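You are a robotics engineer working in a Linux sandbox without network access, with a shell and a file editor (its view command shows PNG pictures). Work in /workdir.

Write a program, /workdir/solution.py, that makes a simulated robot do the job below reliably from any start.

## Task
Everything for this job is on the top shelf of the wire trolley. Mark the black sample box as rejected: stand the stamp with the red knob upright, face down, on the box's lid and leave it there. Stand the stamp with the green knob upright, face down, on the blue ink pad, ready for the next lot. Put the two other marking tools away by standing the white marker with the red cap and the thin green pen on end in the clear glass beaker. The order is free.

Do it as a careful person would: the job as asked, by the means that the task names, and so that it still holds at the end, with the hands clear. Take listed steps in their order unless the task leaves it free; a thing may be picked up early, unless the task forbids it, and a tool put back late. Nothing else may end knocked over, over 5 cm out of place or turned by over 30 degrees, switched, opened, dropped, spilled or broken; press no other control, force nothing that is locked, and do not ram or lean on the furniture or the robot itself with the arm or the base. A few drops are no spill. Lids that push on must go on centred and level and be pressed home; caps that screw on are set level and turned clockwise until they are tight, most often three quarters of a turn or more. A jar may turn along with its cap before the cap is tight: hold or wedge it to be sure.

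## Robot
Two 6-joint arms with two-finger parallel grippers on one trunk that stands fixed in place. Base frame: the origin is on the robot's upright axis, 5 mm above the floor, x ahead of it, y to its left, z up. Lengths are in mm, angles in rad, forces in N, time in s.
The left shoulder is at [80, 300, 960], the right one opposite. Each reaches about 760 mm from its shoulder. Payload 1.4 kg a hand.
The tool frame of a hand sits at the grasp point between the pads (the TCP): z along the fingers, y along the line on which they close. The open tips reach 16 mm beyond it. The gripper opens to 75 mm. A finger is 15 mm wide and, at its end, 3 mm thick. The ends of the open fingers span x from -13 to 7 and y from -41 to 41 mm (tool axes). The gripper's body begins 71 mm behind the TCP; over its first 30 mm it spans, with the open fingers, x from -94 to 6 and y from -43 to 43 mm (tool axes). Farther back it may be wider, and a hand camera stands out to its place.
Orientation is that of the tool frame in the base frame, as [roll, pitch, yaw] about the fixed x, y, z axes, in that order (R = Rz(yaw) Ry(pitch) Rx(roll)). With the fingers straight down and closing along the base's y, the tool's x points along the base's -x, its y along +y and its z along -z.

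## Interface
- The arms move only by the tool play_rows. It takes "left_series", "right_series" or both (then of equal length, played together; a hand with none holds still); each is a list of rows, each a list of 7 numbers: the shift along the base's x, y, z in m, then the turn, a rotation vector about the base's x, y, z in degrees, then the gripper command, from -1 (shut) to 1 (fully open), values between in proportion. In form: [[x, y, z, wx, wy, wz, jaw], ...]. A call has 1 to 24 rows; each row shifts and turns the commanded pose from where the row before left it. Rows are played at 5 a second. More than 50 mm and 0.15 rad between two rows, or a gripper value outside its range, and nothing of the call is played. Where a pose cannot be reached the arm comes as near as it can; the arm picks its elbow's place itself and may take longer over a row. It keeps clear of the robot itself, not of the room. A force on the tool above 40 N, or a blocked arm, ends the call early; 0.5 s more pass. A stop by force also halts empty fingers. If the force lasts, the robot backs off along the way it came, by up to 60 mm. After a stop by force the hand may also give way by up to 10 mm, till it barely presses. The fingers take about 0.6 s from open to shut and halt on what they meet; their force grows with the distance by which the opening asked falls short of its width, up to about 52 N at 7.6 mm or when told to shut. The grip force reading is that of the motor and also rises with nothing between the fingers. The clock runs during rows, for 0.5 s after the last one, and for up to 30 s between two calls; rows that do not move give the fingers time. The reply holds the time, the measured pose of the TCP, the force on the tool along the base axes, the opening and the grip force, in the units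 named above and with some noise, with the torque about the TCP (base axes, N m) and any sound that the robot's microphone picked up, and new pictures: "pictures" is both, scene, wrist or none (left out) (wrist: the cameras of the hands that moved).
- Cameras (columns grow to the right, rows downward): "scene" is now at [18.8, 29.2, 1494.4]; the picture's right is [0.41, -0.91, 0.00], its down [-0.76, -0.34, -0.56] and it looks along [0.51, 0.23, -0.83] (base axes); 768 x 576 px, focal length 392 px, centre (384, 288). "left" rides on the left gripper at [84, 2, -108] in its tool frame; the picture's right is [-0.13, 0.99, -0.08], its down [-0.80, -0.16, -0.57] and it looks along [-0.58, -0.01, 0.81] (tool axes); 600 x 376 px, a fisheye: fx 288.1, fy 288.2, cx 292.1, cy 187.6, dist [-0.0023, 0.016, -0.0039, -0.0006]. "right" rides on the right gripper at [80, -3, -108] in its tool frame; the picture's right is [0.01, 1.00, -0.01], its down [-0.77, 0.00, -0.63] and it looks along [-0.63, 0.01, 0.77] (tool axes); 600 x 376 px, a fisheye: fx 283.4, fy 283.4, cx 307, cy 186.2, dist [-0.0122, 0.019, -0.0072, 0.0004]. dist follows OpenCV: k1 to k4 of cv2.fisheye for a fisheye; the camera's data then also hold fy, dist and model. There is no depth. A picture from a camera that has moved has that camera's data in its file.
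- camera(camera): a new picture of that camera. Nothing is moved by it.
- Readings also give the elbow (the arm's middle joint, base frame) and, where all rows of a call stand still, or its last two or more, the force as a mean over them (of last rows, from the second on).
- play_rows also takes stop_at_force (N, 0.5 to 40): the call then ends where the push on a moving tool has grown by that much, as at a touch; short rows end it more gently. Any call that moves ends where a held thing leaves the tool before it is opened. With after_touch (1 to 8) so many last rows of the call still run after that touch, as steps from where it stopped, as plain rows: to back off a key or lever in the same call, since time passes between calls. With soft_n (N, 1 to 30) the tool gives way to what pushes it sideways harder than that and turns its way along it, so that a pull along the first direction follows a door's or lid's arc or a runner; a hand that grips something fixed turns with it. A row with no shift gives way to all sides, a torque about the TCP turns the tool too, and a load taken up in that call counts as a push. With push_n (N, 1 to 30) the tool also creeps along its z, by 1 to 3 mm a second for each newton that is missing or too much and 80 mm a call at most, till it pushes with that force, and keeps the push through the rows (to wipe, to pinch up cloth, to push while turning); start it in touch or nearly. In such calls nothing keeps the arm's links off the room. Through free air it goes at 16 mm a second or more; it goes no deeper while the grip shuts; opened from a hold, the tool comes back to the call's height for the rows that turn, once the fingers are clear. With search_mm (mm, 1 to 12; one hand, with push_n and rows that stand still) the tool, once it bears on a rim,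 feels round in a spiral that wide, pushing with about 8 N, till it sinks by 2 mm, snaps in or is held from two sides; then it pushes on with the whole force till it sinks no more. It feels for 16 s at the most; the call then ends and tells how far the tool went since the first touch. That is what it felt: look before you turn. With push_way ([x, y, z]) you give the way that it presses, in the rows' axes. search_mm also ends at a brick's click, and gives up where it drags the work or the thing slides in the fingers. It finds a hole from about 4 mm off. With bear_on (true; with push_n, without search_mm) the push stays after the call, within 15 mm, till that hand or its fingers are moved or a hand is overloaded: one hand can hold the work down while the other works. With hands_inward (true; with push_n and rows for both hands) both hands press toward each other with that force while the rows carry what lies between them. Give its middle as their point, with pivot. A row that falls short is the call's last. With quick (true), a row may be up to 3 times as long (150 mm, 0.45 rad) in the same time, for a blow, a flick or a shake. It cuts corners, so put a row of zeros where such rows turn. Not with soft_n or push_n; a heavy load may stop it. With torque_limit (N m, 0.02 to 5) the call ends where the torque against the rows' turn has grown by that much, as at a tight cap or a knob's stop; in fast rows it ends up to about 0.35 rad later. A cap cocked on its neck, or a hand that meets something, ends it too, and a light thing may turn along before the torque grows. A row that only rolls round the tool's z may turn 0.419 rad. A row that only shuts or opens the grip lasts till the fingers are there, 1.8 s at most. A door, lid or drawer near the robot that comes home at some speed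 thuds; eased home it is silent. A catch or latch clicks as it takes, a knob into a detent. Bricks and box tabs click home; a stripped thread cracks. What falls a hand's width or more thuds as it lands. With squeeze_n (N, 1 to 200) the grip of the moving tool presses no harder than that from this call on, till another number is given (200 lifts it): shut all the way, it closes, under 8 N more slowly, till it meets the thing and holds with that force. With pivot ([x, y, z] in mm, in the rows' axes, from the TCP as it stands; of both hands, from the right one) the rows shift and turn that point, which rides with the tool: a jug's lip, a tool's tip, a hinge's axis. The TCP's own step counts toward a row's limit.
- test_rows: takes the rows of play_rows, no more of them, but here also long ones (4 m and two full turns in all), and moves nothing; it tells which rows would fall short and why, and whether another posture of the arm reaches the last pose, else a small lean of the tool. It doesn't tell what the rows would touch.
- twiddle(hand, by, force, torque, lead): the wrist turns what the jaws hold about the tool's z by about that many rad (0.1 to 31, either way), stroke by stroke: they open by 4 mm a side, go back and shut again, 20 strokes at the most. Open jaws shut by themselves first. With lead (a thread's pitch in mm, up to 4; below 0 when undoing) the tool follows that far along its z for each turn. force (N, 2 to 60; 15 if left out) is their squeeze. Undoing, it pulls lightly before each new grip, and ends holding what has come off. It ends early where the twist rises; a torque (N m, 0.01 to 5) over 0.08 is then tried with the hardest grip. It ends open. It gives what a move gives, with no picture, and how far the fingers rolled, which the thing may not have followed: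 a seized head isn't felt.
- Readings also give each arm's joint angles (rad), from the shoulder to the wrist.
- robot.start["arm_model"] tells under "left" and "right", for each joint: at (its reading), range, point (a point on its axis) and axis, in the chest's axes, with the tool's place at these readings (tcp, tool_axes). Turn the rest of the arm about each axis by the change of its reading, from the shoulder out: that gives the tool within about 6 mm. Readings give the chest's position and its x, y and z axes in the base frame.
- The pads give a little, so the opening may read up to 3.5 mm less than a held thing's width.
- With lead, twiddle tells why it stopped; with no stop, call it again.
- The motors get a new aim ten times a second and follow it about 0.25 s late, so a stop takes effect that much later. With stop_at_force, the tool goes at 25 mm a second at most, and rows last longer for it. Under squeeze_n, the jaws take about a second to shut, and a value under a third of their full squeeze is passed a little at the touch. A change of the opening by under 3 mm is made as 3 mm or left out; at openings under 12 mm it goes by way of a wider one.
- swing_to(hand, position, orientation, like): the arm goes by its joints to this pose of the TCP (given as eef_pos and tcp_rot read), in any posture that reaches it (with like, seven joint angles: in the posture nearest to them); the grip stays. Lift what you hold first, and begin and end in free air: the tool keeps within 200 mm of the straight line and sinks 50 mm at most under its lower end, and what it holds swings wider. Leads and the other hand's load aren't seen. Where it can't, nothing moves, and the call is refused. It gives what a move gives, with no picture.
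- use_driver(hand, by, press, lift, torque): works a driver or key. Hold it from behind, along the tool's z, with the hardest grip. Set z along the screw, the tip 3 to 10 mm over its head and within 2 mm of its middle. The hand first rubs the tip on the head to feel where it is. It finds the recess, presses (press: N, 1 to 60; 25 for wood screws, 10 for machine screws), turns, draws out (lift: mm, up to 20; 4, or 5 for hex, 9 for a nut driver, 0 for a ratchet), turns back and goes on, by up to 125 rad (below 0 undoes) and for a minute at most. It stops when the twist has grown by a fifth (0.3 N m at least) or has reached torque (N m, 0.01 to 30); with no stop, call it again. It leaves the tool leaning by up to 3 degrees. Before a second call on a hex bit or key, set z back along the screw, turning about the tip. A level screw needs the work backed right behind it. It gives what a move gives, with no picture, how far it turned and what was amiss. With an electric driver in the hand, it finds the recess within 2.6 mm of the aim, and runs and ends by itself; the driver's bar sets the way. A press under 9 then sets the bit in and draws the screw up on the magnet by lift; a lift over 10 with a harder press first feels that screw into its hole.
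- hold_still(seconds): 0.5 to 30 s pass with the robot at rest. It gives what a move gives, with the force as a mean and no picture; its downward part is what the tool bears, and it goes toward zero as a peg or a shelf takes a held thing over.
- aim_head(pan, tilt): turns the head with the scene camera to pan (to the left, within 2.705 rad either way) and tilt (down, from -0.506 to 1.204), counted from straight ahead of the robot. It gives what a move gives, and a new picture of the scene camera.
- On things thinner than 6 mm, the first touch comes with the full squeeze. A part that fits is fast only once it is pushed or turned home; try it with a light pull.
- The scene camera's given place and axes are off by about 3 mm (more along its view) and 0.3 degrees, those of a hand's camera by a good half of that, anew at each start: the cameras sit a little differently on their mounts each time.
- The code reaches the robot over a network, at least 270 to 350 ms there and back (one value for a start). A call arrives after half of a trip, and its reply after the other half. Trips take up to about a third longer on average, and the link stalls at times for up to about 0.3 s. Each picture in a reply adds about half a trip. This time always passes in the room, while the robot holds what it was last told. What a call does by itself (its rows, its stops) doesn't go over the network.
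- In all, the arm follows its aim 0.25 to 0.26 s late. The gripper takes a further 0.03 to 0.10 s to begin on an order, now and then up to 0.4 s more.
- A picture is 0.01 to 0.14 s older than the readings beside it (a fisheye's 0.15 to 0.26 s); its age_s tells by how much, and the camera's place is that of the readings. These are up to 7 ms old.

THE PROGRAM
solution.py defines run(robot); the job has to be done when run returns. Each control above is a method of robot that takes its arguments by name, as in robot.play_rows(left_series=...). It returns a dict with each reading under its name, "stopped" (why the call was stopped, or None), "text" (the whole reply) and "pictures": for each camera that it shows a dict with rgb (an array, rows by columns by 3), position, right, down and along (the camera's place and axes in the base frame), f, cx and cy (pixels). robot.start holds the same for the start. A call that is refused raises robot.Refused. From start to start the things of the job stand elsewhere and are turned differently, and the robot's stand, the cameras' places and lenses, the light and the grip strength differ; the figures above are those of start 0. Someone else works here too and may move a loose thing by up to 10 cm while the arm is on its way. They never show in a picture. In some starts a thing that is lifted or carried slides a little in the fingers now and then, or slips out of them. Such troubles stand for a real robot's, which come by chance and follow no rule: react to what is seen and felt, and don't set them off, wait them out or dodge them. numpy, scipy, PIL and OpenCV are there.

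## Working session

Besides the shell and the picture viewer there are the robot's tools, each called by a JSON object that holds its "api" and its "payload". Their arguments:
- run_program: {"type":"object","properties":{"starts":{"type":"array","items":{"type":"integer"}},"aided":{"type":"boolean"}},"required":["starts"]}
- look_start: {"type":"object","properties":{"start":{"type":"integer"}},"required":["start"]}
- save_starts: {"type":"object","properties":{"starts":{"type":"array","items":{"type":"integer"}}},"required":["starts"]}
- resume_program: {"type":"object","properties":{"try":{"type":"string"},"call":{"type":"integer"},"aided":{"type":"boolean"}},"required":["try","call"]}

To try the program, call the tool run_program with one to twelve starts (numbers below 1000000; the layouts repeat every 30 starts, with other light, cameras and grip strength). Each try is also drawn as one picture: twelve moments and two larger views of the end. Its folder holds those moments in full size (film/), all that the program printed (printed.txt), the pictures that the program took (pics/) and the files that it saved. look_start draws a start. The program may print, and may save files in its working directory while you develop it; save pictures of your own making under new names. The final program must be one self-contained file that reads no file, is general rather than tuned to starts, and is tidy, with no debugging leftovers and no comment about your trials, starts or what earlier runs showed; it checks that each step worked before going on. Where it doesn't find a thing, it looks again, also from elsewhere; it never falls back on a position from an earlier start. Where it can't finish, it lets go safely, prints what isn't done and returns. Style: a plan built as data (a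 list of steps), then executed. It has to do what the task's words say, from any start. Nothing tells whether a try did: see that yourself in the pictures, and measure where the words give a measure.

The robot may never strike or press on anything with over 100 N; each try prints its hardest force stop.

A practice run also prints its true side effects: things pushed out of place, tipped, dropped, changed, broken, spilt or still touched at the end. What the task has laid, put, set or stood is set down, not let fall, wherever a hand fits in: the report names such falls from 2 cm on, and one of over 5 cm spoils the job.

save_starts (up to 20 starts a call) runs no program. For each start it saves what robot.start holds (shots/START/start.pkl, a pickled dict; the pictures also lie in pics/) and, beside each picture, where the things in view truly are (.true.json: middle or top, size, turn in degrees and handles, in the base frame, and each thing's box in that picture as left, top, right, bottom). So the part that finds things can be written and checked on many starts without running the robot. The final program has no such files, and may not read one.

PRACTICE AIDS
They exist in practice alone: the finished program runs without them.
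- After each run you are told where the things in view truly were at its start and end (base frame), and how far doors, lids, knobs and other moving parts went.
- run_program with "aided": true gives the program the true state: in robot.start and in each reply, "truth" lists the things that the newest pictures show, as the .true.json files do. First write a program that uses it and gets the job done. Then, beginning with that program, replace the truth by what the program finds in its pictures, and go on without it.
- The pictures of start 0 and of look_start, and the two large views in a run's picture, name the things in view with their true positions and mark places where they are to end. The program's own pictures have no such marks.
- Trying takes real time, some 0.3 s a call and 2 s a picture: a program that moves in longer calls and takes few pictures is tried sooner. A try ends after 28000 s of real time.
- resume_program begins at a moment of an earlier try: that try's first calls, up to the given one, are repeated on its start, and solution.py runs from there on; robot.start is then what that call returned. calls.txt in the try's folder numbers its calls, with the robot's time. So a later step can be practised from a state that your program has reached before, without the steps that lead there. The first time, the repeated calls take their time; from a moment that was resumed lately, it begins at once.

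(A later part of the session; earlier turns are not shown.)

View /workdir/v/m1.png

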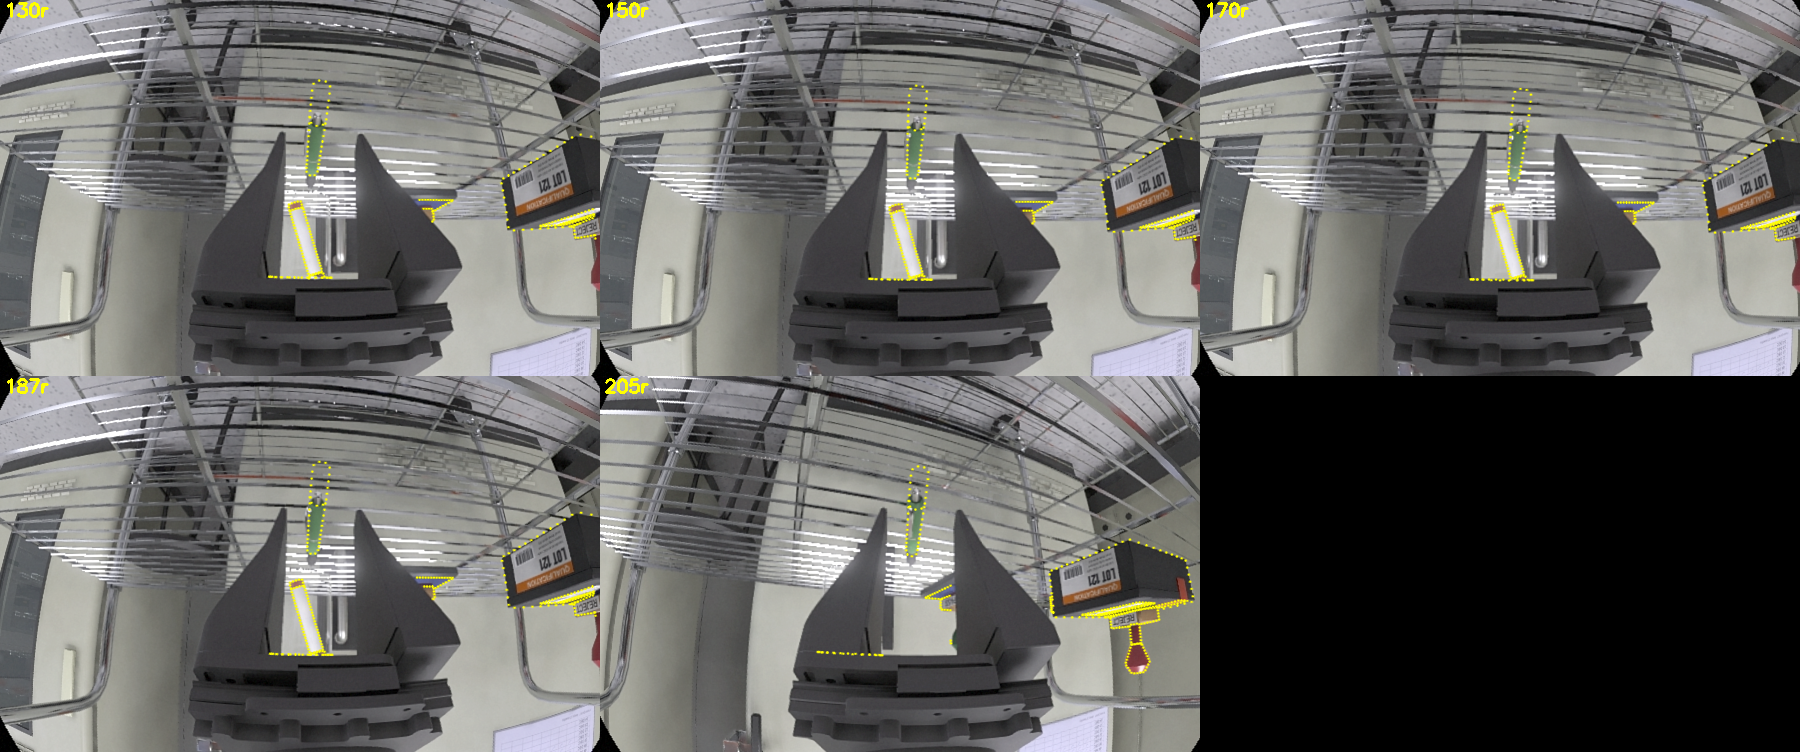

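```bash
cd /workdir && cat src/b_shapes.py src/c_vision.py
```

```text
# ---------------------------------------------------------------- shapes of the things

def hull(corners):
    """The planes of the faces of the convex hull."""
    return np.unique(ConvexHull(corners).equations.round(5), axis=0)


def hull_of_balls(balls):
    ways = unit(combinations(*[(-1, 0, 1)] * 3).T)
    return hull((balls[:, None, :3] + ways * (balls[:, None, 3:] + 1.5)).reshape(-1, 3))


class Part:
    """A convex piece of a thing. Its outline is looked for in the colour map of that name."""

    def __init__(self, colour, corners):
        self.colour, self.corners = colour, np.array(corners, float)
        self.faces = hull(self.corners)


def slab(colour, x, y, z, chamfer=0.0):
    rim = [(a - np.sign(a) * u, b - np.sign(b) * (chamfer - u)) for a, b, u in product(x, y, {0.0, chamfer})]
    return Part(colour, [(a, b, c) for (a, b), c in product(rim, z)])


def turned(colour, *rings):
    """A round part about the z axis, from (height, radius) pairs."""
    angles = np.arange(20) * np.pi / 10
    return Part(colour, [(r * np.cos(a), r * np.sin(a), z) for z, r in rings for a in angles])


@dataclass
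class Prism:
    """The room that a piece takes up: a rectangle with rounded corners between two heights."""
    half_x: float
    half_y: float
    corner: float
    bottom: float
    top: float
    hollow: bool = False

    def distance(self, points):
        x = np.abs(points[..., 0]) - self.half_x + self.corner
        y = np.abs(points[..., 1]) - self.half_y + self.corner
        beside = np.hypot(x.clip(0), y.clip(0)) + np.maximum(x, y).clip(None, 0) - self.corner
        if self.hollow:
            beside = np.abs(beside + 1.5) - 1.5
        beyond = np.maximum(points[..., 2] - self.top, self.bottom - points[..., 2])
        return np.hypot(beside.clip(0), beyond.clip(0)) + np.maximum(beside, beyond).clip(None, 0)


@dataclass(eq=False)
class Shape:
    """A thing as it stands: the origin is the middle of its foot and z is its upright axis."""
    parts: list          # the colour of the first one shows where to search
    bulk: list
    rests: tuple = (np.eye(4),)    # the ways in which it can rest on a level surface
    grips: tuple = ()    # heights at which it can be held, the highest first
    width: float = 0     # its width there
    cant: float = 0      # half of the angle by which a hand may lean sideways to take it where it lies
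    slender: bool = False
    size_doubt: float = 0

    @property
    def height(self):
        return self.bulk[-1].top


def stamp_shape(colour):
    return Shape([turned(colour, (41, 6), (63, 14.8), (74, 8)), turned(colour, (18, 6), (41, 6)),
                  slab("labelled wood", (-30, 30), (-15.7, 15.7), (4.5, 18.2), 2.5)],
                 [Prism(30, 16, 3, 0, 18), Prism(15, 15, 15, 18, 74)],
                 rests=(np.eye(4), shift(z=16) @ turn("x", 90), shift(z=34) @ turn("y", 108)),
                 grips=(63,), width=29, cant=15)


MARKER = Shape([turned("red", (89, 9), (135, 8.5)), turned("white", (8, 8.2), (87, 8.2)),
                turned("red", (0, 8), (8, 8))], [Prism(9, 9, 9, 0, 135)],
               rests=(shift(z=9) @ turn("y", 90),),
               grips=(119, 110, 85, 67, 50, 30, 12), width=18, cant=12, slender=True)
PEN = Shape([turned("green", (10, 4.8), (94, 4.8)), turned("black", (94.5, 4.9), (125, 4.4))],
            [Prism(5, 5, 5, 0, 142)], rests=(shift(z=5) @ turn("y", 90),),
            grips=(116, 90, 70, 50, 32, 16), width=10, cant=8, slender=True)
PAD = Shape([slab("blue", (-49, 49), (-31, 31), (13.8, 14)), slab(None, (-55, 55), (-37, 37), (0, 13))],
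            [Prism(55, 37, 3, 0, 14)])
BOX = Shape([slab("red", (-56.5, 56.5), (24.7, 51), (54.8, 55.2)), slab("black", (-56, 56), (-80, 80), (0, 55)),
             slab("white", (-38, 38), (-51, -18.4), (54.8, 55.2)),
             slab("orange", (-38, 38), (-18.4, -8), (54.8, 55.2))],
            [Prism(56, 80, 2, 0, 55)], size_doubt=0.03)
RIM_RADIUS, RIM_HEIGHT, BEAKER_FLOOR = 34.5, 94.0, 3.0
RIM = turned(None, (RIM_HEIGHT - 1, RIM_RADIUS), (RIM_HEIGHT + 1, RIM_RADIUS))
BEAKER = Shape([], [Prism(35.5, 35.5, 35.5, 0, 95, hollow=True)])
MOULD = Shape([turned("pink", (0, 21), (26, 21))], [Prism(21, 21, 21, 0, 26)])
SHELF_HALF = np.array([199.0, 383.0])
TROLLEY_HEIGHT = 585.0    # nominal; where the shelf is against the robot is measured
SHELF = Shape([], [Prism(*SHELF_HALF, 1, -600, 0)])
HOOP = Shape([], [Prism(SHELF_HALF[0] + 20, 22, 1, 0, 215)])
BACK_WALL = Shape([], [Prism(200, 900, 1, -600, 1200)])
ROBOT_STAND = Shape([], [Prism(163, 455, 1, 815, 895)])
SHAPES = {"sample box": BOX, "ink pad": PAD, "red stamp": stamp_shape("red"), "green stamp": stamp_shape("green"),
          "beaker": BEAKER, "marker": MARKER, "pen": PEN, "resin mould": MOULD}


@dataclass(eq=False)
class Thing:
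    name: str
    shape: Shape
    pose: np.ndarray = None
    stretch: np.ndarray = field(default_factory=lambda: np.ones(3))
    sure: bool = False       # whether it was there when its place was last in view
    dropped: bool = False    # whether it fell to where it is, and so may rest askew

    @property
    def position(self):
        return self.pose[:3, 3]

    @property
    def axis(self):
        return self.pose[:3, 2]

    @property
    def middle(self):
        return self.position + self.axis * self.shape.height / 2

    @property
    def on_end(self):
        return self.shape.slender and self.axis[2] > 0.5

    @property
    def top(self):
        """The pose of the middle of its upper face."""
        return self.pose @ shift(z=self.shape.height * self.stretch[2])

    def sized(self):
        return self.pose @ np.diag([*self.stretch, 1])

    def hulls(self):
        return [part.faces @ inverse(self.sized()) for part in self.shape.parts]

    def distance(self, points):
        local = place(inverse(self.sized()), points)
        return np.min([prism.distance(local) for prism in self.shape.bulk], 0)

    def inset(self, points):
        """How far inside its footprint the points lie."""
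        prism = self.shape.bulk[0]
        local = place(inverse(self.sized()), points)
        return np.min([prism.half_x, prism.half_y] - np.abs(local[..., :2]), -1)

    def balls(self):
        """Rows of x, y, z and radius that fill a pen or a stamp, in its own frame."""
        radius = self.shape.width / 2
        if self.shape.slender:
            return np.array([(0, 0, z, radius) for z in np.linspace(radius, self.shape.height - radius, 12)])
        block = [(x, y, 9, 9) for x, y in product((-23, 0, 23), (-8, 8))]
        return np.array(block + [(0, 0, 32, 7), (0, 0, self.shape.height - radius, radius)], float)

    def core(self):
        return place(self.pose, self.balls()[:, :3])

    def freedom(self, shifts, turns, axes=np.eye(3), about=None):
        """Covariance of its pose and size, from spreads (mm, degrees) along and about some axes."""
        lever = self.position - (self.middle if about is None else about)
        ways = block_diag(axes, axes, np.eye(3))
        ways[:3, 3:6] = np.cross(axes.T, lever).T
        ways = ways * np.r_[shifts, np.array(turns) * DEG, [self.shape.size_doubt] * 3]
        return ways @ ways.T


# ---------------------------------------------------------------- pictures

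def colour_maps(rgb):
    """How much each pixel looks like each colour (0 to about 1), whatever the light and cast."""
    image = cv2.GaussianBlur(rgb.astype(np.float32), (0, 0), 0.6) + 1
    grey = image.mean(2)
    usual = np.percentile(grey, 65)
    plain = (grey > 0.7 * usual) & (image.max(2) < 245)
    image /= np.median(image[plain] / grey[plain][:, None], 0)
    hue = cv2.cvtColor(image / 255, cv2.COLOR_RGB2HSV)[..., 0]
    hue = (hue + 90) % 360 - 90
    vivid = np.ptp(image, axis=2) / (image.max(2) + 0.13 * usual)

    def hues(low, high, soft):
        return ramp(hue, low - soft, low) * ramp(hue, high + soft, high)

    redder = ramp(hue - 22 * vivid, 10, 2)
    red = hues(-18, 40, 14) * redder * ramp(vivid, 0.15, 0.55)
    far_from_red = ramp(cv2.dilate(red, np.ones((9, 9))), 0.95, 0.75)
    wood = hues(0, 50, 12) * (1 - redder) * ramp(vivid, 0.12, 0.42)
    white = ramp(grey / usual, 0.85, 1.6) * ramp(vivid, 0.4, 0.1)
    return {
        "red": red,
        "orange": wood,
        "labelled wood": np.maximum(wood, white),
        "pink": hues(-38, -8, 14) * ramp(vivid, 0.1, 0.28) * far_from_red,
        "green": hues(108, 160, 22) * ramp(vivid, 0.07, 0.32),
        "blue": hues(215, 250, 20) * ramp(vivid, 0.13, 0.42),
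        "white": white,
        "black": ramp(grey / usual, 0.85, 0.4) * ramp(vivid, 0.35, 0.12),
        "shade": np.log(rgb.astype(np.float32).mean(2) / usual + 0.15),
    }


class Picture:
    def __init__(self, data):
        axes = Rotation.from_matrix(np.array([data["right"], data["down"], data["along"]]).T)
        self.pose = make_pose(axes.as_matrix(), data["position"])
        self.focal = np.array([data["f"], data.get("fy", data["f"])])
        self.centre = np.array([data["cx"], data["cy"]]) - 0.5
        self.fisheye = data.get("dist")
        self.size = np.array(data["rgb"].shape[1::-1])
        self.maps = colour_maps(data["rgb"])
        self.screens = []    # faces, in the camera's frame, of what hides the view and moves with the robot

    def screen_off(self, hulls):
        hulls = [faces @ self.pose for faces in hulls]
        self.screens += [faces for faces in hulls if faces[:, 3].max() > 0]

    def project(self, points):
        seen = (points - self.pose[:3, 3]) @ self.pose[:3, :3]
        if self.fisheye is None:
            return seen[..., :2] / np.maximum(seen[..., 2:], 1) * self.focal + self.centre
        off_axis = length(seen[..., :2]) + 1e-9
        angle = np.minimum(np.arctan2(off_axis, seen[..., 2]), 1.6)
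        radius = angle * np.polyval([*self.fisheye[::-1], 1], angle ** 2)
        return seen[..., :2] * (radius / off_axis)[..., None] * self.focal + self.centre

    def covers(self, pixels, margin=4):
        inside = np.all((pixels > margin) & (pixels < self.size - 1 - margin), -1)
        if self.fisheye is None:
            return inside
        return inside & (length((pixels - self.centre) / self.focal) < 1.02)

    def sample(self, name, pixels):
        return ndimage.map_coordinates(self.maps[name], [pixels[..., 1], pixels[..., 0]], order=1)

    def shows(self, points, things=()):
        """Which of the points are in the picture with nothing in front of them."""
        clear = self.covers(self.project(points))
        hulls = [faces @ inverse(self.pose) for faces in self.screens]
        for faces in hulls + [faces for thing in things for faces in thing.hulls()]:
            at_point = points @ faces[:, :3].T + faces[:, 3] + 0.4
            rate = self.pose[:3, 3] @ faces[:, :3].T + faces[:, 3] + 0.4 - at_point + 1e-9
            crossing = -at_point / rate
            enters = np.where(rate < 0, crossing, 0).max(1).clip(0)
            leaves = np.where(rate > 0, crossing, 1).min(1).clip(None, 1)
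            clear &= enters >= leaves
        return clear


def outline(part, eye, spacing):
    """Points along a part's outline as seen from eye, and the outward direction at each."""
    sight = unit(part.corners.mean(0) - eye)
    across = unit(np.cross(sight, [0.48, 0.64, 0.6]))
    rays = part.corners - eye
    flat = rays @ np.array([across, np.cross(sight, across)]).T / (rays @ sight)[:, None]
    order = cv2.convexHull((1000 * flat).astype(np.float32), returnPoints=False)[:, 0]
    order = np.r_[order, order[0]]
    loop = part.corners[order]
    way = np.r_[0, np.cumsum(length(np.diff(flat[order], axis=0)))] * length(rays.mean(0))
    count = int(np.clip(way[-1] / spacing, 8, 200 / spacing))
    marks = (np.arange(count) + 0.5) * way[-1] / count
    points = np.stack([np.interp(marks, way, loop[:, i]) for i in range(3)], -1)
    along = np.diff(loop, axis=0)[np.searchsorted(way, marks) - 1]
    return points, unit(np.cross(along, points - eye))


@dataclass
class Edges:
    """The visible outline points of a thing, and how far off the picture shows each."""
    points: np.ndarray
    slopes: np.ndarray    # pixels across the outline for each mm that a point moves
    misses: np.ndarray    # pixels
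    weights: np.ndarray
    vivid: np.ndarray     # which belong to a coloured part, not a black or white one
    share: float          # how much of the coloured outline is in view


def find_edges(picture, thing, others, reach):
    pose = thing.sized()
    eye = (inverse(pose) @ picture.pose)[:3, 3]
    parts = [part for part in thing.shape.parts if part.colour]
    outlines = [outline(part, eye, 3.5) for part in parts]
    colours = np.concatenate([[part.colour] * len(line[0]) for part, line in zip(parts, outlines)])
    points = place(pose, np.concatenate([line[0] for line in outlines]))
    outward = np.concatenate([line[1] for line in outlines]) @ thing.pose[:3, :3].T
    shown, vivid = picture.shows(points, {thing, *others}), ~np.isin(colours, ["black", "white"])
    points, outward, colours = points[shown], outward[shown], colours[shown]
    pixels = picture.project(points)
    jacobian = np.stack([picture.project(points + axis) - pixels for axis in np.eye(3)], -1)
    along = np.einsum("nij,nj->ni", jacobian, np.cross(outward, unit(points - picture.pose[:3, 3])))
    normals = unit(along[:, ::-1] * [-1, 1])
    offsets = np.arange(-reach - 1.5, reach + 1.6, 0.5)
    probes = pixels[:, None] + normals[:, None] * offsets[:, None]
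    profile = np.zeros(probes.shape[:2])
    for colour in set(colours):
        profile[colours == colour] = picture.sample(colour, probes[colours == colour])
    drop = profile[:, :-4] - profile[:, 4:]
    best = np.argmax(drop[:, 1:-1] * (1 - 0.4 * (offsets[3:-3] / reach) ** 2), 1)
    before, peak, after = (drop[np.arange(len(best)), best + i] for i in range(3))
    fine = np.clip((after - before) / (2 * np.maximum(2 * peak - before - after, 1e-3)), -1, 1)
    return Edges(points, np.einsum("ni,nij->nj", normals, jacobian), offsets[3:-3][best] + 0.5 * fine,
                 ramp(peak, 0.1, 0.4), vivid[shown], shown[vivid].mean())


def agreement(picture, thing, others):
    """How well a thing's visible outline lies on edges (0 to 1), and the share of it in view."""
    edges = find_edges(picture, thing, others, 3)
    allowed = np.clip(length(edges.slopes), 1.2, 2)
    hits = ramp(np.abs(edges.misses), allowed + 1, allowed) * ramp(edges.weights, 0, 0.6)
    say = np.where(edges.vivid, 1, 0.3)
    return hits @ say / (say.sum() + 2), edges.share * (edges.vivid.sum() >= 14)


def probes_of(thing, eye):
    """For each coloured part: its colour, and points just inside and just outside its outline."""
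    pose = thing.sized()
    for part in thing.shape.parts:
        if part.colour:
            points, outward = outline(part, place(inverse(pose), eye)[0], 9)
            yield part.colour, place(pose, points - 4 * outward), place(pose, points + 4 * outward)


def contrast(picture, colour, inside, outside, offsets):
    within, beyond = (picture.sample(colour, picture.project(points + offsets)) for points in (inside, outside))
    return within - beyond


def fit(pictures, freedom, others=(), camera=None, rough=False):
    """Moves things, and the camera of a single picture, until the outlines lie on the edges.

    freedom gives for each thing the covariance of its shift, turn and stretch. camera is
    (pivot, covariance of a step about that pivot). Returns the camera's new covariance.
    With rough, the fit begins with a search all over these covariances.
    """
    things = list(freedom)
    pivot, camera_spread = camera or (np.zeros(3), np.zeros((6, 6)))
    pivot = shift(*pivot)
    mount = inverse(pivot) @ pictures[0].pose
    spread = block_diag(*freedom.values(), camera_spread)
    spread += 1e-7 * np.eye(len(spread))
    prior = inverse(spread)

    def motions(thing, points):
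        """How the points move in front of the camera with each of the unknowns."""
        def rigid(about):
            turning = np.cross(np.eye(3), (points - about)[:, None])
            return np.concatenate([np.broadcast_to(np.eye(3), turning.shape), turning], 1)

        axes, own = thing.pose[:3, :3], 9 * things.index(thing)
        result = np.zeros((len(points), len(spread), 3))
        result[:, own:own + 6], result[:, -6:] = rigid(thing.position), -rigid(pivot[:3, 3])
        result[:, own + 6:own + 9] = ((points - thing.position) @ axes)[..., None] * axes.T
        return result

    def search():
        probes = []
        for picture, thing in product(pictures, things):
            for colour, inside, outside in probes_of(thing, picture.pose[:3, 3]):
                shown = picture.shows(inside)
                probes.append((picture, colour, inside[shown], outside[shown], motions(thing, inside[shown])))
        best, random = np.zeros(len(spread)), np.random.default_rng(0)
        for scale in (1.2, 0.5, 0.2):
            steps = np.r_[[best], best + scale * random.multivariate_normal(0 * best, spread, 600)]
            score = sum(contrast(picture, colour, inside, outside, np.tensordot(steps, ways, (1, 1))).sum(1)
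                        for picture, colour, inside, outside, ways in probes)
            best = steps[np.argmax(score - 0.1 * np.sum(steps @ prior * steps, 1))]
        return best

    def refine(reach):
        found = [(thing, find_edges(picture, thing, [*things, *others], reach))
                 for picture, thing in product(pictures, things)]
        rows = np.concatenate([np.einsum("nij,nj->ni", motions(thing, e.points), e.slopes) for thing, e in found])
        misses, weights = np.concatenate([(e.misses, e.weights) for _, e in found], 1)
        step = np.zeros(len(spread))
        for scale in (reach, reach / 2, 0.8, 0.8):
            trust = 0.6 * weights / (1 + ((misses - rows @ step) / scale) ** 2)
            normal = rows.T @ (rows * trust[:, None]) + prior
            step = np.linalg.solve(normal, rows.T @ (trust * misses) - prior @ total)
        return step, inverse(normal)

    total = np.zeros(len(spread))
    for reach in (None, 8, 5, 3, 2, 2) if rough else (5, 3, 2):
        step, covariance = refine(reach) if reach else (search(), spread)
        total += step
        for thing, change in zip(things, step[:-6].reshape(-1, 9)):
            thing.pose, thing.stretch = nudged(thing.pose, change), thing.stretch + change[6:]
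        pivot = nudged(pivot, step[-6:])
        pictures[0].pose = pivot @ mount
    return covariance[-6:, -6:]
```

```bash
cd /workdir && cat src/d_find.py src/f_scene.py
```

```text
# ---------------------------------------------------------------- finding things

def floor_grid(half_x, half_y, step, z):
    x, y = np.meshgrid(np.arange(-half_x, half_x, step), np.arange(-half_y, half_y, step), indexing="ij")
    return np.stack([x, y, np.full(x.shape, float(z))], -1)


def moved_by(image, offset):
    """The image as it reads at that offset (rows, columns) from each pixel."""
    matrix = np.array([[1, 0, -offset[1]], [0, 1, -offset[0]]], float)
    return cv2.warpAffine(image, matrix, image.shape[::-1], borderMode=cv2.BORDER_REPLICATE)


def rim_votes(picture, frame, half, things):
    """Places on the shelf round a frame, and for each the evidence that the beaker stands there.

    Its rim shows as a thin, mostly dark line. Lines that run on straight are wires and don't count,
    and the arcs that run across the wires at a slant count the most.
    """
    step, margin = 1.25, 32
    grid = place(frame, floor_grid(*half + margin * step, step, RIM_HEIGHT))
    top = picture.sample("shade", picture.project(grid))
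    for shape in ((49, 1), (1, 49)):
        top -= ndimage.median_filter(top, footprint=np.arange(49).reshape(shape) % 4 == 0)
    coarse = grid[::4, ::4]
    shown = picture.shows(coarse.reshape(-1, 3), things).reshape(coarse.shape[:2])
    shown = cv2.resize(ndimage.binary_erosion(shown).astype(np.float32), top.shape[::-1])
    distance = length(grid.mean((0, 1)) - picture.pose[:3, 3])
    gap = max(2.2, 1.5 * distance / picture.focal[0]) / step
    radii = RIM_RADIUS / step * (1 + np.array([-12, 0, 12]) / max(distance, 200))
    votes, in_view = np.zeros((3, *top.shape), np.float32), np.zeros_like(top)
    for angle in np.arange(30) * np.pi / 30:
        out = np.array([np.cos(angle), np.sin(angle)])
        along = out[::-1] * [-1, 1] / step
        left, right = moved_by(top, gap * out) - top, moved_by(top, -gap * out) - top
        line = np.maximum(ramp(np.minimum(left, right), 0, 0.16), 0.6 * ramp(np.minimum(-left, -right), 0, 0.2))
        line = np.sqrt(line * np.maximum(moved_by(line, 4 * along), moved_by(line, -4 * along)))
        line -= np.sqrt(moved_by(line, 20 * along) * moved_by(line, -20 * along))
        line = (line - 0.5 * cv2.blur(line, (25, 25))) * shown
        line *= (1 - 0.6 * np.cos(4 * angle)) / 60
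        for side in (-1, 1):
            votes += [moved_by(line, side * radius * out) for radius in radii]
            in_view += moved_by(shown, side * radii[1] * out) / 60
    votes, inner = votes.max(0) / np.sqrt(np.maximum(in_view, 0.5)), np.s_[margin:-margin, margin:-margin]
    return grid[inner].reshape(-1, 3) - UP * RIM_HEIGHT, votes[inner].ravel()


def find_shelf(picture):
    """The pose of the middle of the top shelf, from its rails and cross wires."""
    def evidence(frame):
        step = 2.0
        grid = floor_grid(460, 720, step, 0)
        top = picture.sample("shade", picture.project(place(frame, grid)))
        total = 0
        for way, lines in (((1, 0), (-1, 1)), ((0, 1), (-1, -1 / 3, 1 / 3, 1))):
            way = np.array(way)
            smooth = cv2.blur(top, tuple(1 + 14 * way))
            line = np.minimum(moved_by(smooth, 3 * way), moved_by(smooth, -3 * way)) - smooth
            line = cv2.blur(ramp(line, 0, 0.3), tuple(1 + way * int(2 * SHELF_HALF[::-1] @ way / step)))
            total = total + sum(moved_by(line, share * way * SHELF_HALF / step) for share in lines)
        return total.max(), frame @ shift(*grid[np.unravel_index(total.argmax(), total.shape)])

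    def best(frames):
        return max(map(evidence, frames), key=first)[1]

    eye, forward = picture.pose[:3, 3], picture.pose[:3, 2]
    looked_at = eye + forward * (TROLLEY_HEIGHT - eye[2]) / forward[2]
    frame = best(shift(*looked_at) @ turn("z", np.arange(-20, 21)))
    sight = (frame[:3, 3] - eye) / (frame[2, 3] - eye[2])
    return best([shift(*(sight * rise)) @ frame @ turn("z", yaw)
                 for rise, yaw in product(range(-20, 21, 4), (-0.5, 0, 0.5))])


def best_offset(picture, thing, offsets):
    """The score and the pose of the thing at the offset where its outlines show the most contrast."""
    scores = [contrast(picture, *probe, offsets[:, None]).mean(1) for probe in probes_of(thing, picture.pose[:3, 3])]
    scores = np.mean(np.sqrt(np.clip(scores, 0.01, None)), 0)
    return scores.max(), shift(*offsets[scores.argmax()]) @ thing.pose


def best_turn(picture, thing, rest, anchors):
    """The same, over all turns about the upright through each of the anchors."""
    middle = anchors.mean(0)
    poses = shift(*middle) @ turn("z", np.arange(0, 360, 5 if len(thing.shape.rests) == 1 else 12)) @ rest
    return max((best_offset(picture, replace(thing, pose=pose), anchors - middle) for pose in poses), key=first)


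def guesses_on(picture, thing, grid, allowed):
    """Scored poses of a thing at rest on a level grid: one for each patch of its colour and each rest."""
    key = thing.shape.parts[0]
    for rest in thing.shape.rests:
        spot = place(rest, key.corners.mean(0))[0]
        pixels = picture.project(grid + UP * spot[2])
        colour = ndimage.uniform_filter(picture.sample(key.colour, pixels), 3) * allowed
        patches, count = ndimage.label(colour > 0.22)
        sizes = np.bincount(patches.ravel(), colour.ravel())[1:]
        for index in np.argsort(-sizes)[:5]:
            patch = patches == index + 1
            anchors = grid[ndimage.binary_closing(patch, np.ones((3, 3)), 12) | patch]
            if len(anchors) >= 5:
                yield best_turn(picture, thing, shift(-spot[0], -spot[1]) @ rest, anchors[::1 + len(anchors) // 250])


def guesses_in(picture, thing, beaker):
    """Scored poses of a pen that stands or leans in the beaker."""
    room = RIM_RADIUS + 3 - thing.shape.width / 2
    feet = floor_grid(room, room, 3.5, 0).reshape(-1, 3)
    for lean, step in ((1, 360), (9, 60), (17, 30), (23, 20), (29, 15)):
        for pose in beaker.pose @ turn("z", np.arange(0, 360, step)) @ shift(z=BEAKER_FLOOR + 2) @ turn("y", lean):
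            at_rim = feet[:, :2] + pose[:2, 2] / pose[2, 2] * (RIM_HEIGHT - BEAKER_FLOOR)
            inside = np.maximum(length(feet), length(at_rim)) < room
            if inside.any():
                yield best_offset(picture, replace(thing, pose=pose), feet[inside])


# ---------------------------------------------------------------- the map

HEAD_TILT = 1.08
GONE, STILL_THERE, FOUND = 0.3, 0.5, 0.6    # agreement of a thing's outline with the pictures


class Scene:
    """Where the things are, kept up to date from the pictures."""

    def __init__(self, robot):
        self.robot = robot
        self.arms = [Arm(robot, side) for side in ("left", "right")]
        self.things = {name: Thing(name, shape) for name, shape in SHAPES.items()}
        self.shelf = Thing("shelf", SHELF)
        self.fixtures = [Thing("robot's stand", ROBOT_STAND, np.eye(4))]

    def other(self, arm):
        return self.arms[arm is self.arms[0]]

    def resting(self, *but):
        but += tuple(arm.load for arm in self.arms)
        return [thing for thing in self.things.values() if thing.pose is not None and thing not in but]

    def supports(self, thing):
        """What the thing could rest on, from the highest down."""
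        flat = [other for other in self.resting(thing) if other.shape in (BOX, PAD) and thing.shape.grips]
        return flat + [self.shelf]

    def support_of(self, thing):
        core = thing.core()
        return next((other for other in self.supports(thing)
                     if other.inset(core).max() > 0 and other.top[2, 3] < core[:, 2].min() + 3), self.shelf)

    def clearance(self, balls, *but):
        """The least distance of each set of balls from the fixtures and the resting things."""
        known = [thing for thing in self.resting() if thing.sure or not thing.dropped]
        obstacles = [thing for thing in self.fixtures + known if thing not in but]
        return np.min([(thing.distance(balls[..., :3]) - balls[..., 3]).min(-1) for thing in obstacles], 0)

    def screened(self, picture):
        for arm in self.arms:
            picture.screen_off(map(hull_of_balls, arm.balls(arm.joints_for(arm.pose), arm.gap)))
        return picture

    def head_picture(self):
        return self.screened(Picture(self.robot.camera(camera="scene")["pictures"]["scene"]))

    def hand_picture(self, arm):
        """A picture of a hand's camera, fitted to the map. The arm learns its true pose from it."""
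        picture = Picture(self.robot.camera(camera=arm.side)["pictures"][arm.side])
        arm.reading = picture.pose @ inverse(arm.mount)
        picture.pose = arm.pose @ arm.mount
        self.screened(picture)
        if arm.load:
            self.measure_hold(arm, picture)
            picture.screen_off(arm.load.hulls())
        trials = [replace(thing) for thing in self.resting() if thing.sure and thing.shape.parts]
        if trials:
            covariance = fit([picture], {trial: self.freedom(trial, 1.5) for trial in trials},
                             camera=(arm.pose[:3, 3], arm.drift()), rough=True)
            if any(self.match([picture], trial, trials) > STILL_THERE for trial in trials):
                arm.learn(picture.pose @ inverse(arm.mount), covariance)
        picture.pose = arm.pose @ arm.mount
        return picture

    def measure_hold(self, arm, picture):
        """Finds how the load sits in the fingers, where it may have slid and turned."""
        load, hand = arm.load, arm.pose
        load.pose = hand @ arm.hold
        for slide, twist in ((2, 1.5), (6, 10)):
            trial = replace(load)
            freedom = trial.freedom((slide, 1.5, slide), (2, twist, 2), hand[:3, :3], hand[:3, 3])
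            fit([picture], {trial: freedom}, rough=True)
            if self.match([picture], trial) > max(STILL_THERE, self.match([picture], load) + 0.1):
                load.pose, arm.hold = trial.pose, inverse(hand) @ trial.pose

    def sight_load(self, arm, pictures):
        """Corrects an arm's pose and its hold by where other cameras see its load."""
        trial, hand = replace(arm.load), arm.pose
        freedom = trial.freedom((8, 8, 8), (1, 4, 1), hand[:3, :3], hand[:3, 3])
        fit(pictures, {trial: freedom}, self.resting(), rough=True)
        if self.match(pictures, trial, self.resting()) > FOUND:
            arm.learn(make_pose(hand[:3, :3], (trial.pose @ inverse(arm.hold))[:3, 3]), arm.drift())
            arm.load.pose, arm.hold = trial.pose, inverse(arm.pose) @ trial.pose

    @staticmethod
    def freedom(thing, spread):
        if thing.on_end:
            return thing.freedom((spread, spread, 1), (1.5 * spread, 1.5 * spread, 0), thing.pose[:3, :3])
        if thing.dropped:
            return thing.freedom([spread] * 3, [2.5 * spread] * 3)
        return thing.freedom((spread, spread, 0.1), (0, 0, 1.5 * spread))

    @staticmethod
    def scores(pictures, thing, others=(), least_share=0.15):
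        """The agreement in each picture that has enough of the thing's place in view."""
        results = [agreement(picture, thing, others) for picture in pictures]
        return [score for score, share in results if share > least_share]

    def match(self, *args):
        return max(self.scores(*args), default=0)

    def region(self, thing, everywhere):
        """A frame on the shelf, and how far to look for a thing along its x and y."""
        if everywhere or thing.pose is None:
            return self.shelf.pose, SHELF_HALF
        frame = shift(*(thing.middle - self.shelf.position)[:2]) @ self.shelf.pose
        return frame, np.full(2, 120 + 60 * thing.shape.slender)

    def search(self, thing, pictures, everywhere):
        """The score of the likeliest pose of a thing, and a copy of the thing in that pose."""
        frame, half = self.region(thing, everywhere)
        others = [other for other in self.resting(thing) if other.sure]
        beaker = self.things["beaker"]
        results = []
        for picture in pictures:
            guesses = list(guesses_in(picture, thing, beaker)) if thing.shape.slender and beaker.sure else []
            for support in self.supports(thing):
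                grid = place(frame, floor_grid(*half + 20, 3, support.top[2, 3] - frame[2, 3]))
                allowed = support.inset(grid) > (-12 if support is self.shelf else -60)
                for other in others:
                    allowed &= other.distance(grid + 5 * UP) > -3
                guesses += [(score, pose) for score, pose in guesses_on(picture, thing, grid, allowed)
                            if self.support_of(replace(thing, pose=pose)) is support]
            for _, pose in sorted(guesses, key=first, reverse=True)[:5]:
                trial = replace(thing, pose=pose)
                fit(pictures, {trial: self.freedom(trial, 4)}, others)
                scores = self.scores(pictures, trial, others, 0.3) or [0]
                results.append((0.7 * max(scores) + 0.3 * np.mean(scores) - self.oddness(trial, thing), trial))
        return max(results, key=first, default=(0, None))

    def oddness(self, trial, thing):
        """How much more a picture has to show to have a tool fallen over, or reaching into something else."""
        if not thing.shape.grips or trial.on_end:
            return 0
        crossing = any(other.distance(trial.core()).min() < 0 for other in self.resting(thing) if other.sure)
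        stood = not thing.shape.slender if thing.pose is None else thing.axis[2] > 0.5 and not thing.dropped
        return 0.12 * (stood and trial.axis[2] < 0.5) + 0.2 * crossing

    def track(self, thing, pictures, everywhere):
        """Follows a thing if it has moved. Returns whether the pictures show it."""
        if thing.shape is BEAKER:
            return self.track_beaker(thing, pictures, everywhere)
        needed = FOUND
        if thing.sure:
            trial, others = replace(thing), self.resting(thing)
            fit(pictures, {trial: self.freedom(trial, 2)}, others)
            scores = self.scores(pictures, trial, others)
            if not scores:
                return False
            if max(scores) > STILL_THERE:
                thing.pose, thing.stretch = trial.pose, trial.stretch
                return True
            thing.sure = max(scores) > GONE or not self.scores(pictures, trial, others, 0.5)
            needed += 0.12 * thing.sure
        score, found = self.search(thing, pictures, everywhere)
        if score > needed:
            thing.pose, thing.stretch, thing.sure = found.pose, found.stretch, True
        return score > needed

    def track_beaker(self, beaker, pictures, everywhere):
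        """Wires can pass for the glass: a faint sighting is only a hint until a hand sees it there too.

        Only a view from above tells its place well.
        """
        sightings, confirmed = [], False
        for picture in pictures:
            close, eye = picture.fisheye is not None, picture.pose[:3, 3] - UP * RIM_HEIGHT
            places, votes = rim_votes(picture, *self.region(beaker, everywhere), self.resting())
            votes *= self.shelf.inset(places) > 15
            foot = places[votes.argmax()]
            lead = votes.max() - max(votes[length(places - foot) > 16].max(), 0.17 if close else 0.25)
            steep = unit(eye - foot)[2] > 0.55
            sightings.append((lead, foot, steep))
            if beaker.pose is None:
                continue
            if length(foot - beaker.position) < (10 if steep else 20):
                confirmed |= beaker.sure or close and steep and lead > 0.03
                if confirmed and steep and lead > 0.02:
                    beaker.pose = shift(*foot)
                    break
            elif picture.shows(place(beaker.pose, RIM.corners), self.resting()).mean() > 0.9:
                there = votes[length(places - beaker.position) < 10].max(initial=0)
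                beaker.sure &= there > votes.max() - 0.06 or unit(eye - beaker.position)[2] < 0.7
        lead, foot, steep = max(sightings, key=first)
        if confirmed:
            beaker.sure = True
        elif lead > 0.12 or everywhere and not beaker.sure:
            beaker.pose = shift(*foot)
            beaker.sure = confirmed = steep and lead > 0.12
        return confirmed

    def look(self, *arms, everywhere=False):
        """Looks with these hands' cameras and with the head. Returns the things that they show."""
        pictures = {arm: self.hand_picture(arm) for arm in arms}
        pictures["head"] = self.head_picture()
        for arm in self.arms:
            from_aside = [picture for source, picture in pictures.items() if source is not arm]
            if arm.load:
                arm.load.pose = arm.pose @ arm.hold
                if len(from_aside) > 1:
                    self.sight_load(arm, from_aside)
                for picture in from_aside:
                    picture.screen_off(arm.load.hulls())
        loose = [thing for thing in self.things.values() if all(thing is not arm.load for arm in self.arms)]
        return [thing for thing in loose if self.track(thing, list(pictures.values()), everywhere)]

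    def find_trolley(self):
        self.robot.aim_head(pan=0, tilt=HEAD_TILT)
        self.shelf.pose = frame = find_shelf(self.head_picture())
        self.shelf.sure = True
        self.fixtures += [self.shelf, Thing("back wall", BACK_WALL, frame @ shift(x=SHELF_HALF[0] + 250))]
        self.fixtures += [Thing("hoop", HOOP, frame @ shift(y=end * (SHELF_HALF[1] + 12))) for end in (-1, 1)]
```

```bash
cd /workdir && cat src/g_plan.py src/a_base.py
```

```text
# ---------------------------------------------------------------- choosing poses and paths

FINGER_ROOM, LEAST_ROOM = 24, 12    # by how much the fingers open wider than a thing
DETOUR, OUT_OF_REACH = 1.5, 30.0    # costs of setting a thing down on the way, and of no way on from there
FINGERTIPS = combinations((-6, 6), (-10, 10), [16]).T


def tightness(room, least, ample):
    """A cost that is nil with ample room, and infinite with less than the least."""
    return np.where(room > least, 2 * ramp(room, ample, least) ** 2, np.inf)


def cheapest(costs, count):
    order = np.argsort(costs)[:count]
    return order[np.isfinite(costs[order])]


def ball_gap(balls, others):
    return np.min([(length(balls[..., :3] - other[:3]) - balls[..., 3]).min(-1) - other[3] for other in others], 0)


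def crowding(scene, arm, joints, thing, support, room):
    """The cost of how near the hand, opened round a thing, comes to others.

    The fingertips may touch the thing's support, and opening fingers may push aside what stands in the beaker.
    """
    ignored = [thing, *(other for other in scene.resting() if other.on_end and room)]
    balls = arm.body(joints, thing.shape.width + room)
    fine = balls[0, :, 3] < 8
    tips, bulk = scene.clearance(balls[:, fine], support, *ignored), scene.clearance(balls[:, ~fine], *ignored)
    return tightness(np.minimum(tips, bulk), -4, 28) + tightness(tips, 0, 8) + 2 * tightness(bulk, -4, 8)


def strain(scene, arm, poses, thing, support):
    """The cost of having the hand round a thing at each pose."""
    joints = arm.joints_for(poses)
    cost = tightness(arm.leeway(joints), 4, 20) + np.sum((joints[..., 4:] / (120, 170)) ** 2, -1)
    cost += 0.8 * (1 + poses[..., 2, 2]) + 8 * poses[..., 2, 1] ** 2
    for snag in arm.snags:
        cost += 2 * ramp(length(length((poses - snag) / (1, 1, 1, 200))), 0.7, 0.3)
    reached = np.isfinite(cost)
    if reached.any():
        shut, ajar, wide = (crowding(scene, arm, joints[reached], thing, support, room)
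                            for room in (0, LEAST_ROOM, FINGER_ROOM))
        cost[reached] += np.maximum(shut, np.minimum(wide, ajar + 2))
    return cost


def opening_for(scene, arm, pose, thing):
    """How far to open the fingers round a thing: wide, unless something is in their way."""
    ajar, wide = (crowding(scene, arm, arm.joints_for(pose[None]), thing, scene.support_of(thing), room)
                  for room in (LEAST_ROOM, FINGER_ROOM))
    return thing.shape.width + (FINGER_ROOM if wide < ajar + 2 else LEAST_ROOM)


def holds_on(thing, floor, heights, askew=(0,)):
    """Poses in the tool frame in which a thing that rests at that floor height can be gripped."""
    if thing.axis[2] > 0.5:
        height, yaw, cant, tilt = combinations(heights[:1], range(-120, 121, 12), (-12, 0, 12), range(0, 65, 4))
    else:
        yaws = heading(thing.axis) + np.add.outer([0, 180], 16 * np.array(askew)).ravel()
        height, yaw, cant, tilt = combinations(heights, yaws, thing.shape.cant * np.array(askew), range(-45, 46, 5))
    points = thing.position + height[:, None] * thing.axis
    hands = shift(*points.T) @ turn("z", yaw) @ turn("x", cant) @ turn("y", 180 - tilt) @ shift(3, 0, -2)
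    lowest = floor if thing.shape.slender else floor + 4
    hands = shift(z=(lowest - place(hands, FINGERTIPS)[..., 2].min(1)).clip(0)) @ hands
    return inverse(hands) @ thing.pose


@dataclass
class Goals:
    """Poses in which a thing may be set down, with the cost of each."""
    poses: np.ndarray
    costs: np.ndarray
    support: Thing
    landmark: Thing = None    # what has to be seen in its place first
    stops: tuple = (45, 12)   # heights above the goal at which the hand stops to look

    def best(self, count):
        chosen = cheapest(self.costs, count)
        return replace(self, poses=self.poses[chosen], costs=self.costs[chosen])

    def costs_with(self, scene, arm, thing, holds):
        """The costs with those of the hand added: a row for each hold."""
        return self.costs + strain(scene, arm, self.poses @ inverse(holds)[:, None], thing, self.support)


NOWHERE = Goals(np.empty((0, 4, 4)), np.empty(0), None)


def best_grasp(scene, thing, chain):
    """The cost, the arm and the hold of the best way to bring a thing to one of some sets of goals."""
    support = scene.support_of(thing)
    holds = holds_on(thing, support.top[2, 3], thing.shape.grips, askew=range(-2, 3))
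    insecurity = length((holds @ shift(z=thing.shape.height / 2))[:, :3, 3]) / 150
    if thing.axis[2] <= 0.5:
        upward = np.abs((thing.pose @ inverse(holds))[:, 2])
        insecurity += 5 * np.abs(holds[:, 1, 2]) + 8 * upward[:, 1] + 8 * (upward[:, 0] - 0.5).clip(0)
    options = [(np.inf, None, None)]
    for arm in scene.arms:
        costs = strain(scene, arm, thing.pose @ inverse(holds), thing, support) + insecurity
        chosen = cheapest(costs, 100)
        for goals in chain:
            onward = goals.costs_with(scene, arm, thing, holds[chosen]).min(1, initial=np.inf)
            options += [(cost, arm, hold) for cost, hold in zip(costs[chosen] + onward, holds[chosen])]
    return min(options, key=first)


def free_spots(scene, thing, rest, goals):
    """Free places for a thing to rest on the shelf, the cheaper the better it can go on to the goals."""
    x, y, yaw = combinations(range(-160, 161, 32), range(-300, 301, 40), range(0, 360, 15))
    poses = scene.shelf.pose @ shift(x, y) @ turn("z", yaw) @ rest
    balls = place_balls(poses, thing.balls())
    costs = tightness(scene.clearance(balls, thing, scene.shelf), 12, 35)
    costs += tightness(scene.shelf.inset(balls[..., :3]).min(1), 22, 50)
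    costs += length(balls[..., :3].mean(1) - thing.middle) / 250 + np.sin(yaw * DEG) ** 6
    poses, quadrants, costs = (values[np.isfinite(costs)] for values in (poses, yaw // 90, costs))
    holds = holds_on(replace(thing, pose=rest), 0, thing.shape.grips[:1])
    holds = holds[::1 + len(holds) // 70]
    onward = np.full(len(poses), OUT_OF_REACH)
    for arm in scene.arms:
        last = goals.costs_with(scene, arm, thing, holds).min(1, initial=np.inf)
        for i in cheapest(last, 8):
            onward = np.minimum(onward, last[i] + strain(scene, arm, poses @ inverse(holds[i]), thing, scene.shelf))
    costs += onward + DETOUR
    chosen = np.concatenate([cheapest(np.where(quadrants == quadrant, costs, np.inf), 70) for quadrant in range(4)])
    return Goals(poses[chosen], costs[chosen], scene.shelf, stops=(25,))


def with_stopovers(scene, thing, goals):
    """A chain of goal sets: these, then places on the way there, and for a fallen stamp places on the way to those."""
    chain = [goals]
    usual, present = thing.shape.rests[0], max(thing.shape.rests, key=lambda rest: rest[2, :3] @ thing.pose[2, :3])
    for rest in [usual] if present is usual else [usual, present]:
        chain.append(free_spots(scene, thing, rest, chain[-1]))
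    return chain


def viewpoint(scene, arm, foot, keep_from):
    """The cost and the pose from which a hand best sees what stands on a spot, clear of some balls.

    The more other things the picture takes in, the better it can be fitted to the map.
    """
    point = foot + UP * RIM_HEIGHT
    yaw, tilt, ahead, aside, distance = combinations(
        range(-100, 101, 20), range(-20, 31, 10), (14, 22, 30), range(-36, 37, 12), range(200, 501, 50))
    sight = turn("x", aside) @ turn("y", -ahead) @ shift(z=distance)
    hands = shift(*point) @ turn("z", yaw) @ turn("y", 180 - tilt) @ shift(*-(arm.mount + sight)[:, :3, 3].T)
    eyes, joints = (hands @ arm.mount)[:, :3, 3], arm.joints_for(hands)

    def in_view(points):
        local = place(inverse(hands), np.reshape(points, (-1, 3)))
        return arm.view.shows(local.reshape(-1, 3)).reshape(local.shape[:2])

    landmarks = sum(in_view(thing.middle)[:, 0] for thing in scene.resting() if thing.sure and thing.shape.parts)
    costs = tightness(arm.leeway(joints), 4, 14) + distance / 250 + 6 * (1 - unit(eyes - point)[:, 2])
    costs += 5 / (1 + landmarks)
    costs += 8 * (1 - in_view(foot + combinations((-35, 35), (-35, 35), (50, 95, 150, 210)).T).mean(1))
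    chosen = cheapest(costs, 2500)
    balls = arm.body(joints[chosen], arm.opening)
    cone = np.linspace(np.r_[point, 25] + 0 * chosen[:, None], np.c_[eyes[chosen], 0 * chosen], 10, axis=1)[:, 2:]
    costs = costs[chosen] + tightness(scene.clearance(balls), 30, 50) + tightness(ball_gap(balls, keep_from), 55, 85)
    costs += 2 * ramp(ball_gap(cone, keep_from), 10, -25)
    return min(zip(costs, hands[chosen]), key=first, default=(np.inf, None))


def route(scene, arm, goal):
    """Poses that lead the hand up, across and down to a goal, clear of everything."""
    start, other = arm.pose, scene.other(arm)
    rise, fall = combinations(*[(0, 35, 70, 110, 160, 220)] * 2)
    up = arm.joints_for(shift(z=np.linspace(0, rise, 7, axis=1)) @ start)
    down = arm.joints_for(shift(z=np.linspace(fall, 0, 7, axis=1)) @ goal)
    paths = np.concatenate([up, np.linspace(up[:, -1], down[:, 0], 24, axis=1), down], 1)
    hands, balls = arm.links(paths)[-1], arm.body(paths, max(arm.gap, arm.opening))
    if arm.load:
        balls = np.concatenate([balls, place_balls(hands @ arm.hold, arm.load.balls())], -2)
    clear = np.minimum(scene.clearance(balls), ball_gap(balls, other.body_at(other.pose)) - 25)
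    crossing = np.abs(paths[:, 7:-7] - paths[:, :1]).max(-1), np.abs(paths[:, 7:-7] - paths[:, -1:]).max(-1)
    wanted = np.minimum(clear[:, :1] + 2 * crossing[0], clear[:, -1:] + 2 * crossing[1]).clip(12, 32)
    costs = rise + fall + 30 * (wanted - clear[:, 7:-7]).clip(0).max(1)
    usable = clear.min(1) > min(8, *clear[0, [0, -1]] - 2)
    usable &= arm.leeway(paths).min(1) > min(0, arm.leeway(up[0, 0]) - 1)
    if not usable.any():
        raise Setback("the hand has no free way")
    return hands[np.argmin(np.where(usable, costs, np.inf))]


# ---------------------------------------------------------------- where things go

@dataclass
class StandOn:
    """Stand a stamp face down on top of something."""
    thing: str
    target: str

    def __str__(self):
        return f"stand the {self.thing} on the {self.target}"

    def goals(self, scene):
        thing, target = scene.things[self.thing], scene.things[self.target]
        x, y, yaw = combinations((-10, 0, 10), (-24, -12, 0, 12, 24), range(0, 360, 10))
        poses = target.top @ shift(x, y) @ turn("z", yaw)
        balls = place_balls(poses, thing.balls())
        margin = (target.inset(balls[..., :3]) - balls[..., 3]).min(1)
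        costs = np.hypot(x, y) / 25 + tightness(margin, 12, 22)
        costs += tightness(scene.clearance(balls, thing, target), 5, 20)
        return Goals(poses, costs, target, target).best(150)

    def done(self, scene):
        thing, target = scene.things[self.thing], scene.things[self.target]
        return (thing.sure and target.sure and not thing.dropped and thing.axis[2] > 0.98
                and abs(thing.position[2] - target.top[2, 3]) < 6 and target.inset(thing.core()).min() > 15)


@dataclass
class StandIn:
    """Stand a pen on end in the beaker."""
    thing: str
    target: str

    def __str__(self):
        return f"stand the {self.thing} in the {self.target}"

    def goals(self, scene):
        thing, target = scene.things[self.thing], scene.things[self.target]
        offsets, leans = range(-21, 22, 7), (2, 10, 14, 18)
        yaw, ahead, aside, lean, spin = combinations(range(-90, 91, 10), offsets, offsets, leans, (-20, 0, 20))
        poses = target.pose @ turn("z", yaw) @ shift(ahead, aside, BEAKER_FLOOR + 1) @ turn("y", lean) @ turn("z", spin)
        way_in = place_balls(shift(z=np.arange(0, 130, 12)) @ poses[:, None], thing.balls()[:1])[:, :, 0]
        costs = tightness(scene.clearance(way_in, thing, scene.shelf), 2, 24) + np.abs(spin) / 100 + 0.6 * (lean < 8)
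        costs += 0.5 * tightness(scene.clearance(place_balls(poses, thing.balls()), thing, scene.shelf), 1, 12)
        return Goals(poses, costs, scene.shelf, target, stops=(132, 65)).best(400)

    def done(self, scene):
        thing, target = scene.things[self.thing], scene.things[self.target]
        return thing.sure and target.sure and thing.axis[2] > 0.7 and length(thing.position - target.position) < 40


PLAN = [
    StandOn("red stamp", "sample box"),
    StandOn("green stamp", "ink pad"),
    StandIn("marker", "beaker"),
    StandIn("pen", "beaker"),
]

"""Stand two stamps on the sample box and the ink pad, and two pens in the beaker.

The head camera maps the trolley's top shelf. Each picture of a hand's camera is fitted to
that map, which tells where the hand truly is and whether a thing has moved. Grasps are chosen
by a search over reach and clearance. Lengths are in mm; poses are 4 x 4 matrices.
"""
from contextlib import contextmanager
from dataclasses import dataclass, field, replace
from itertools import product
from operator import itemgetter

import cv2
import numpy as np
from scipy import ndimage
from scipy.linalg import block_diag
from scipy.spatial import ConvexHull
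from scipy.spatial.transform import Rotation

UP = np.array([0.0, 0.0, 1.0])
DEG = np.pi / 180


# ---------------------------------------------------------------- poses

def shift(x=0.0, y=0.0, z=0.0):
    x, y, z = np.broadcast_arrays(x, y, z)
    pose = np.tile(np.eye(4), x.shape + (1, 1))
    pose[..., :3, 3] = np.stack([x, y, z], -1)
    return pose


def turn(axis, degrees):
    angle = np.asarray(degrees, float) * DEG
    i, j = {"x": (1, 2), "y": (2, 0), "z": (0, 1)}[axis]
    pose = np.tile(np.eye(4), angle.shape + (1, 1))
    pose[..., i, i] = pose[..., j, j] = np.cos(angle)
    pose[..., j, i] = np.sin(angle)
    pose[..., i, j] = -np.sin(angle)
    return pose


def make_pose(axes, position):
    pose = np.eye(4)
    pose[:3, :3], pose[:3, 3] = axes, position
    return pose


def place(pose, points):
    """Points given in a pose's frame, in the frame that the pose is given in."""
    return points @ np.swapaxes(pose[..., :3, :3], -1, -2) + pose[..., None, :3, 3]


def place_balls(pose, balls):
    """The same for rows of x, y, z and radius."""
    centres = place(pose, balls[:, :3])
    return np.concatenate([centres, np.broadcast_to(balls[:, 3:], centres.shape[:-1] + (1,))], -1)


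def lattice(a, b, across, c, d, along):
    """Rows that run from the line between a and b to the line between c and d."""
    return np.linspace(np.linspace(a, b, across), np.linspace(c, d, across), along).reshape(-1, len(a))


def nudged(pose, step):
    """The pose after a shift and a turn about its own origin, both along the base's axes."""
    return make_pose(Rotation.from_rotvec(step[3:6]).as_matrix() @ pose[:3, :3], pose[:3, 3] + step[:3])


def step_between(start, end):
    """The step that nudges start into end."""
    spin = Rotation.from_matrix(end[:3, :3] @ start[:3, :3].T).as_rotvec()
    return np.r_[end[:3, 3] - start[:3, 3], spin]


def length(vectors):
    return np.linalg.norm(vectors, axis=-1)


def unit(vectors):
    return vectors / (length(vectors)[..., None] + 1e-12)


def heading(vector):
    return np.arctan2(vector[..., 1], vector[..., 0]) / DEG


def ramp(values, low, high):
    return np.clip((values - low) / (high - low), 0, 1)


def combinations(*ranges):
    return np.array(list(product(*ranges)), float).T


inverse = np.linalg.inv
first = itemgetter(0)
```

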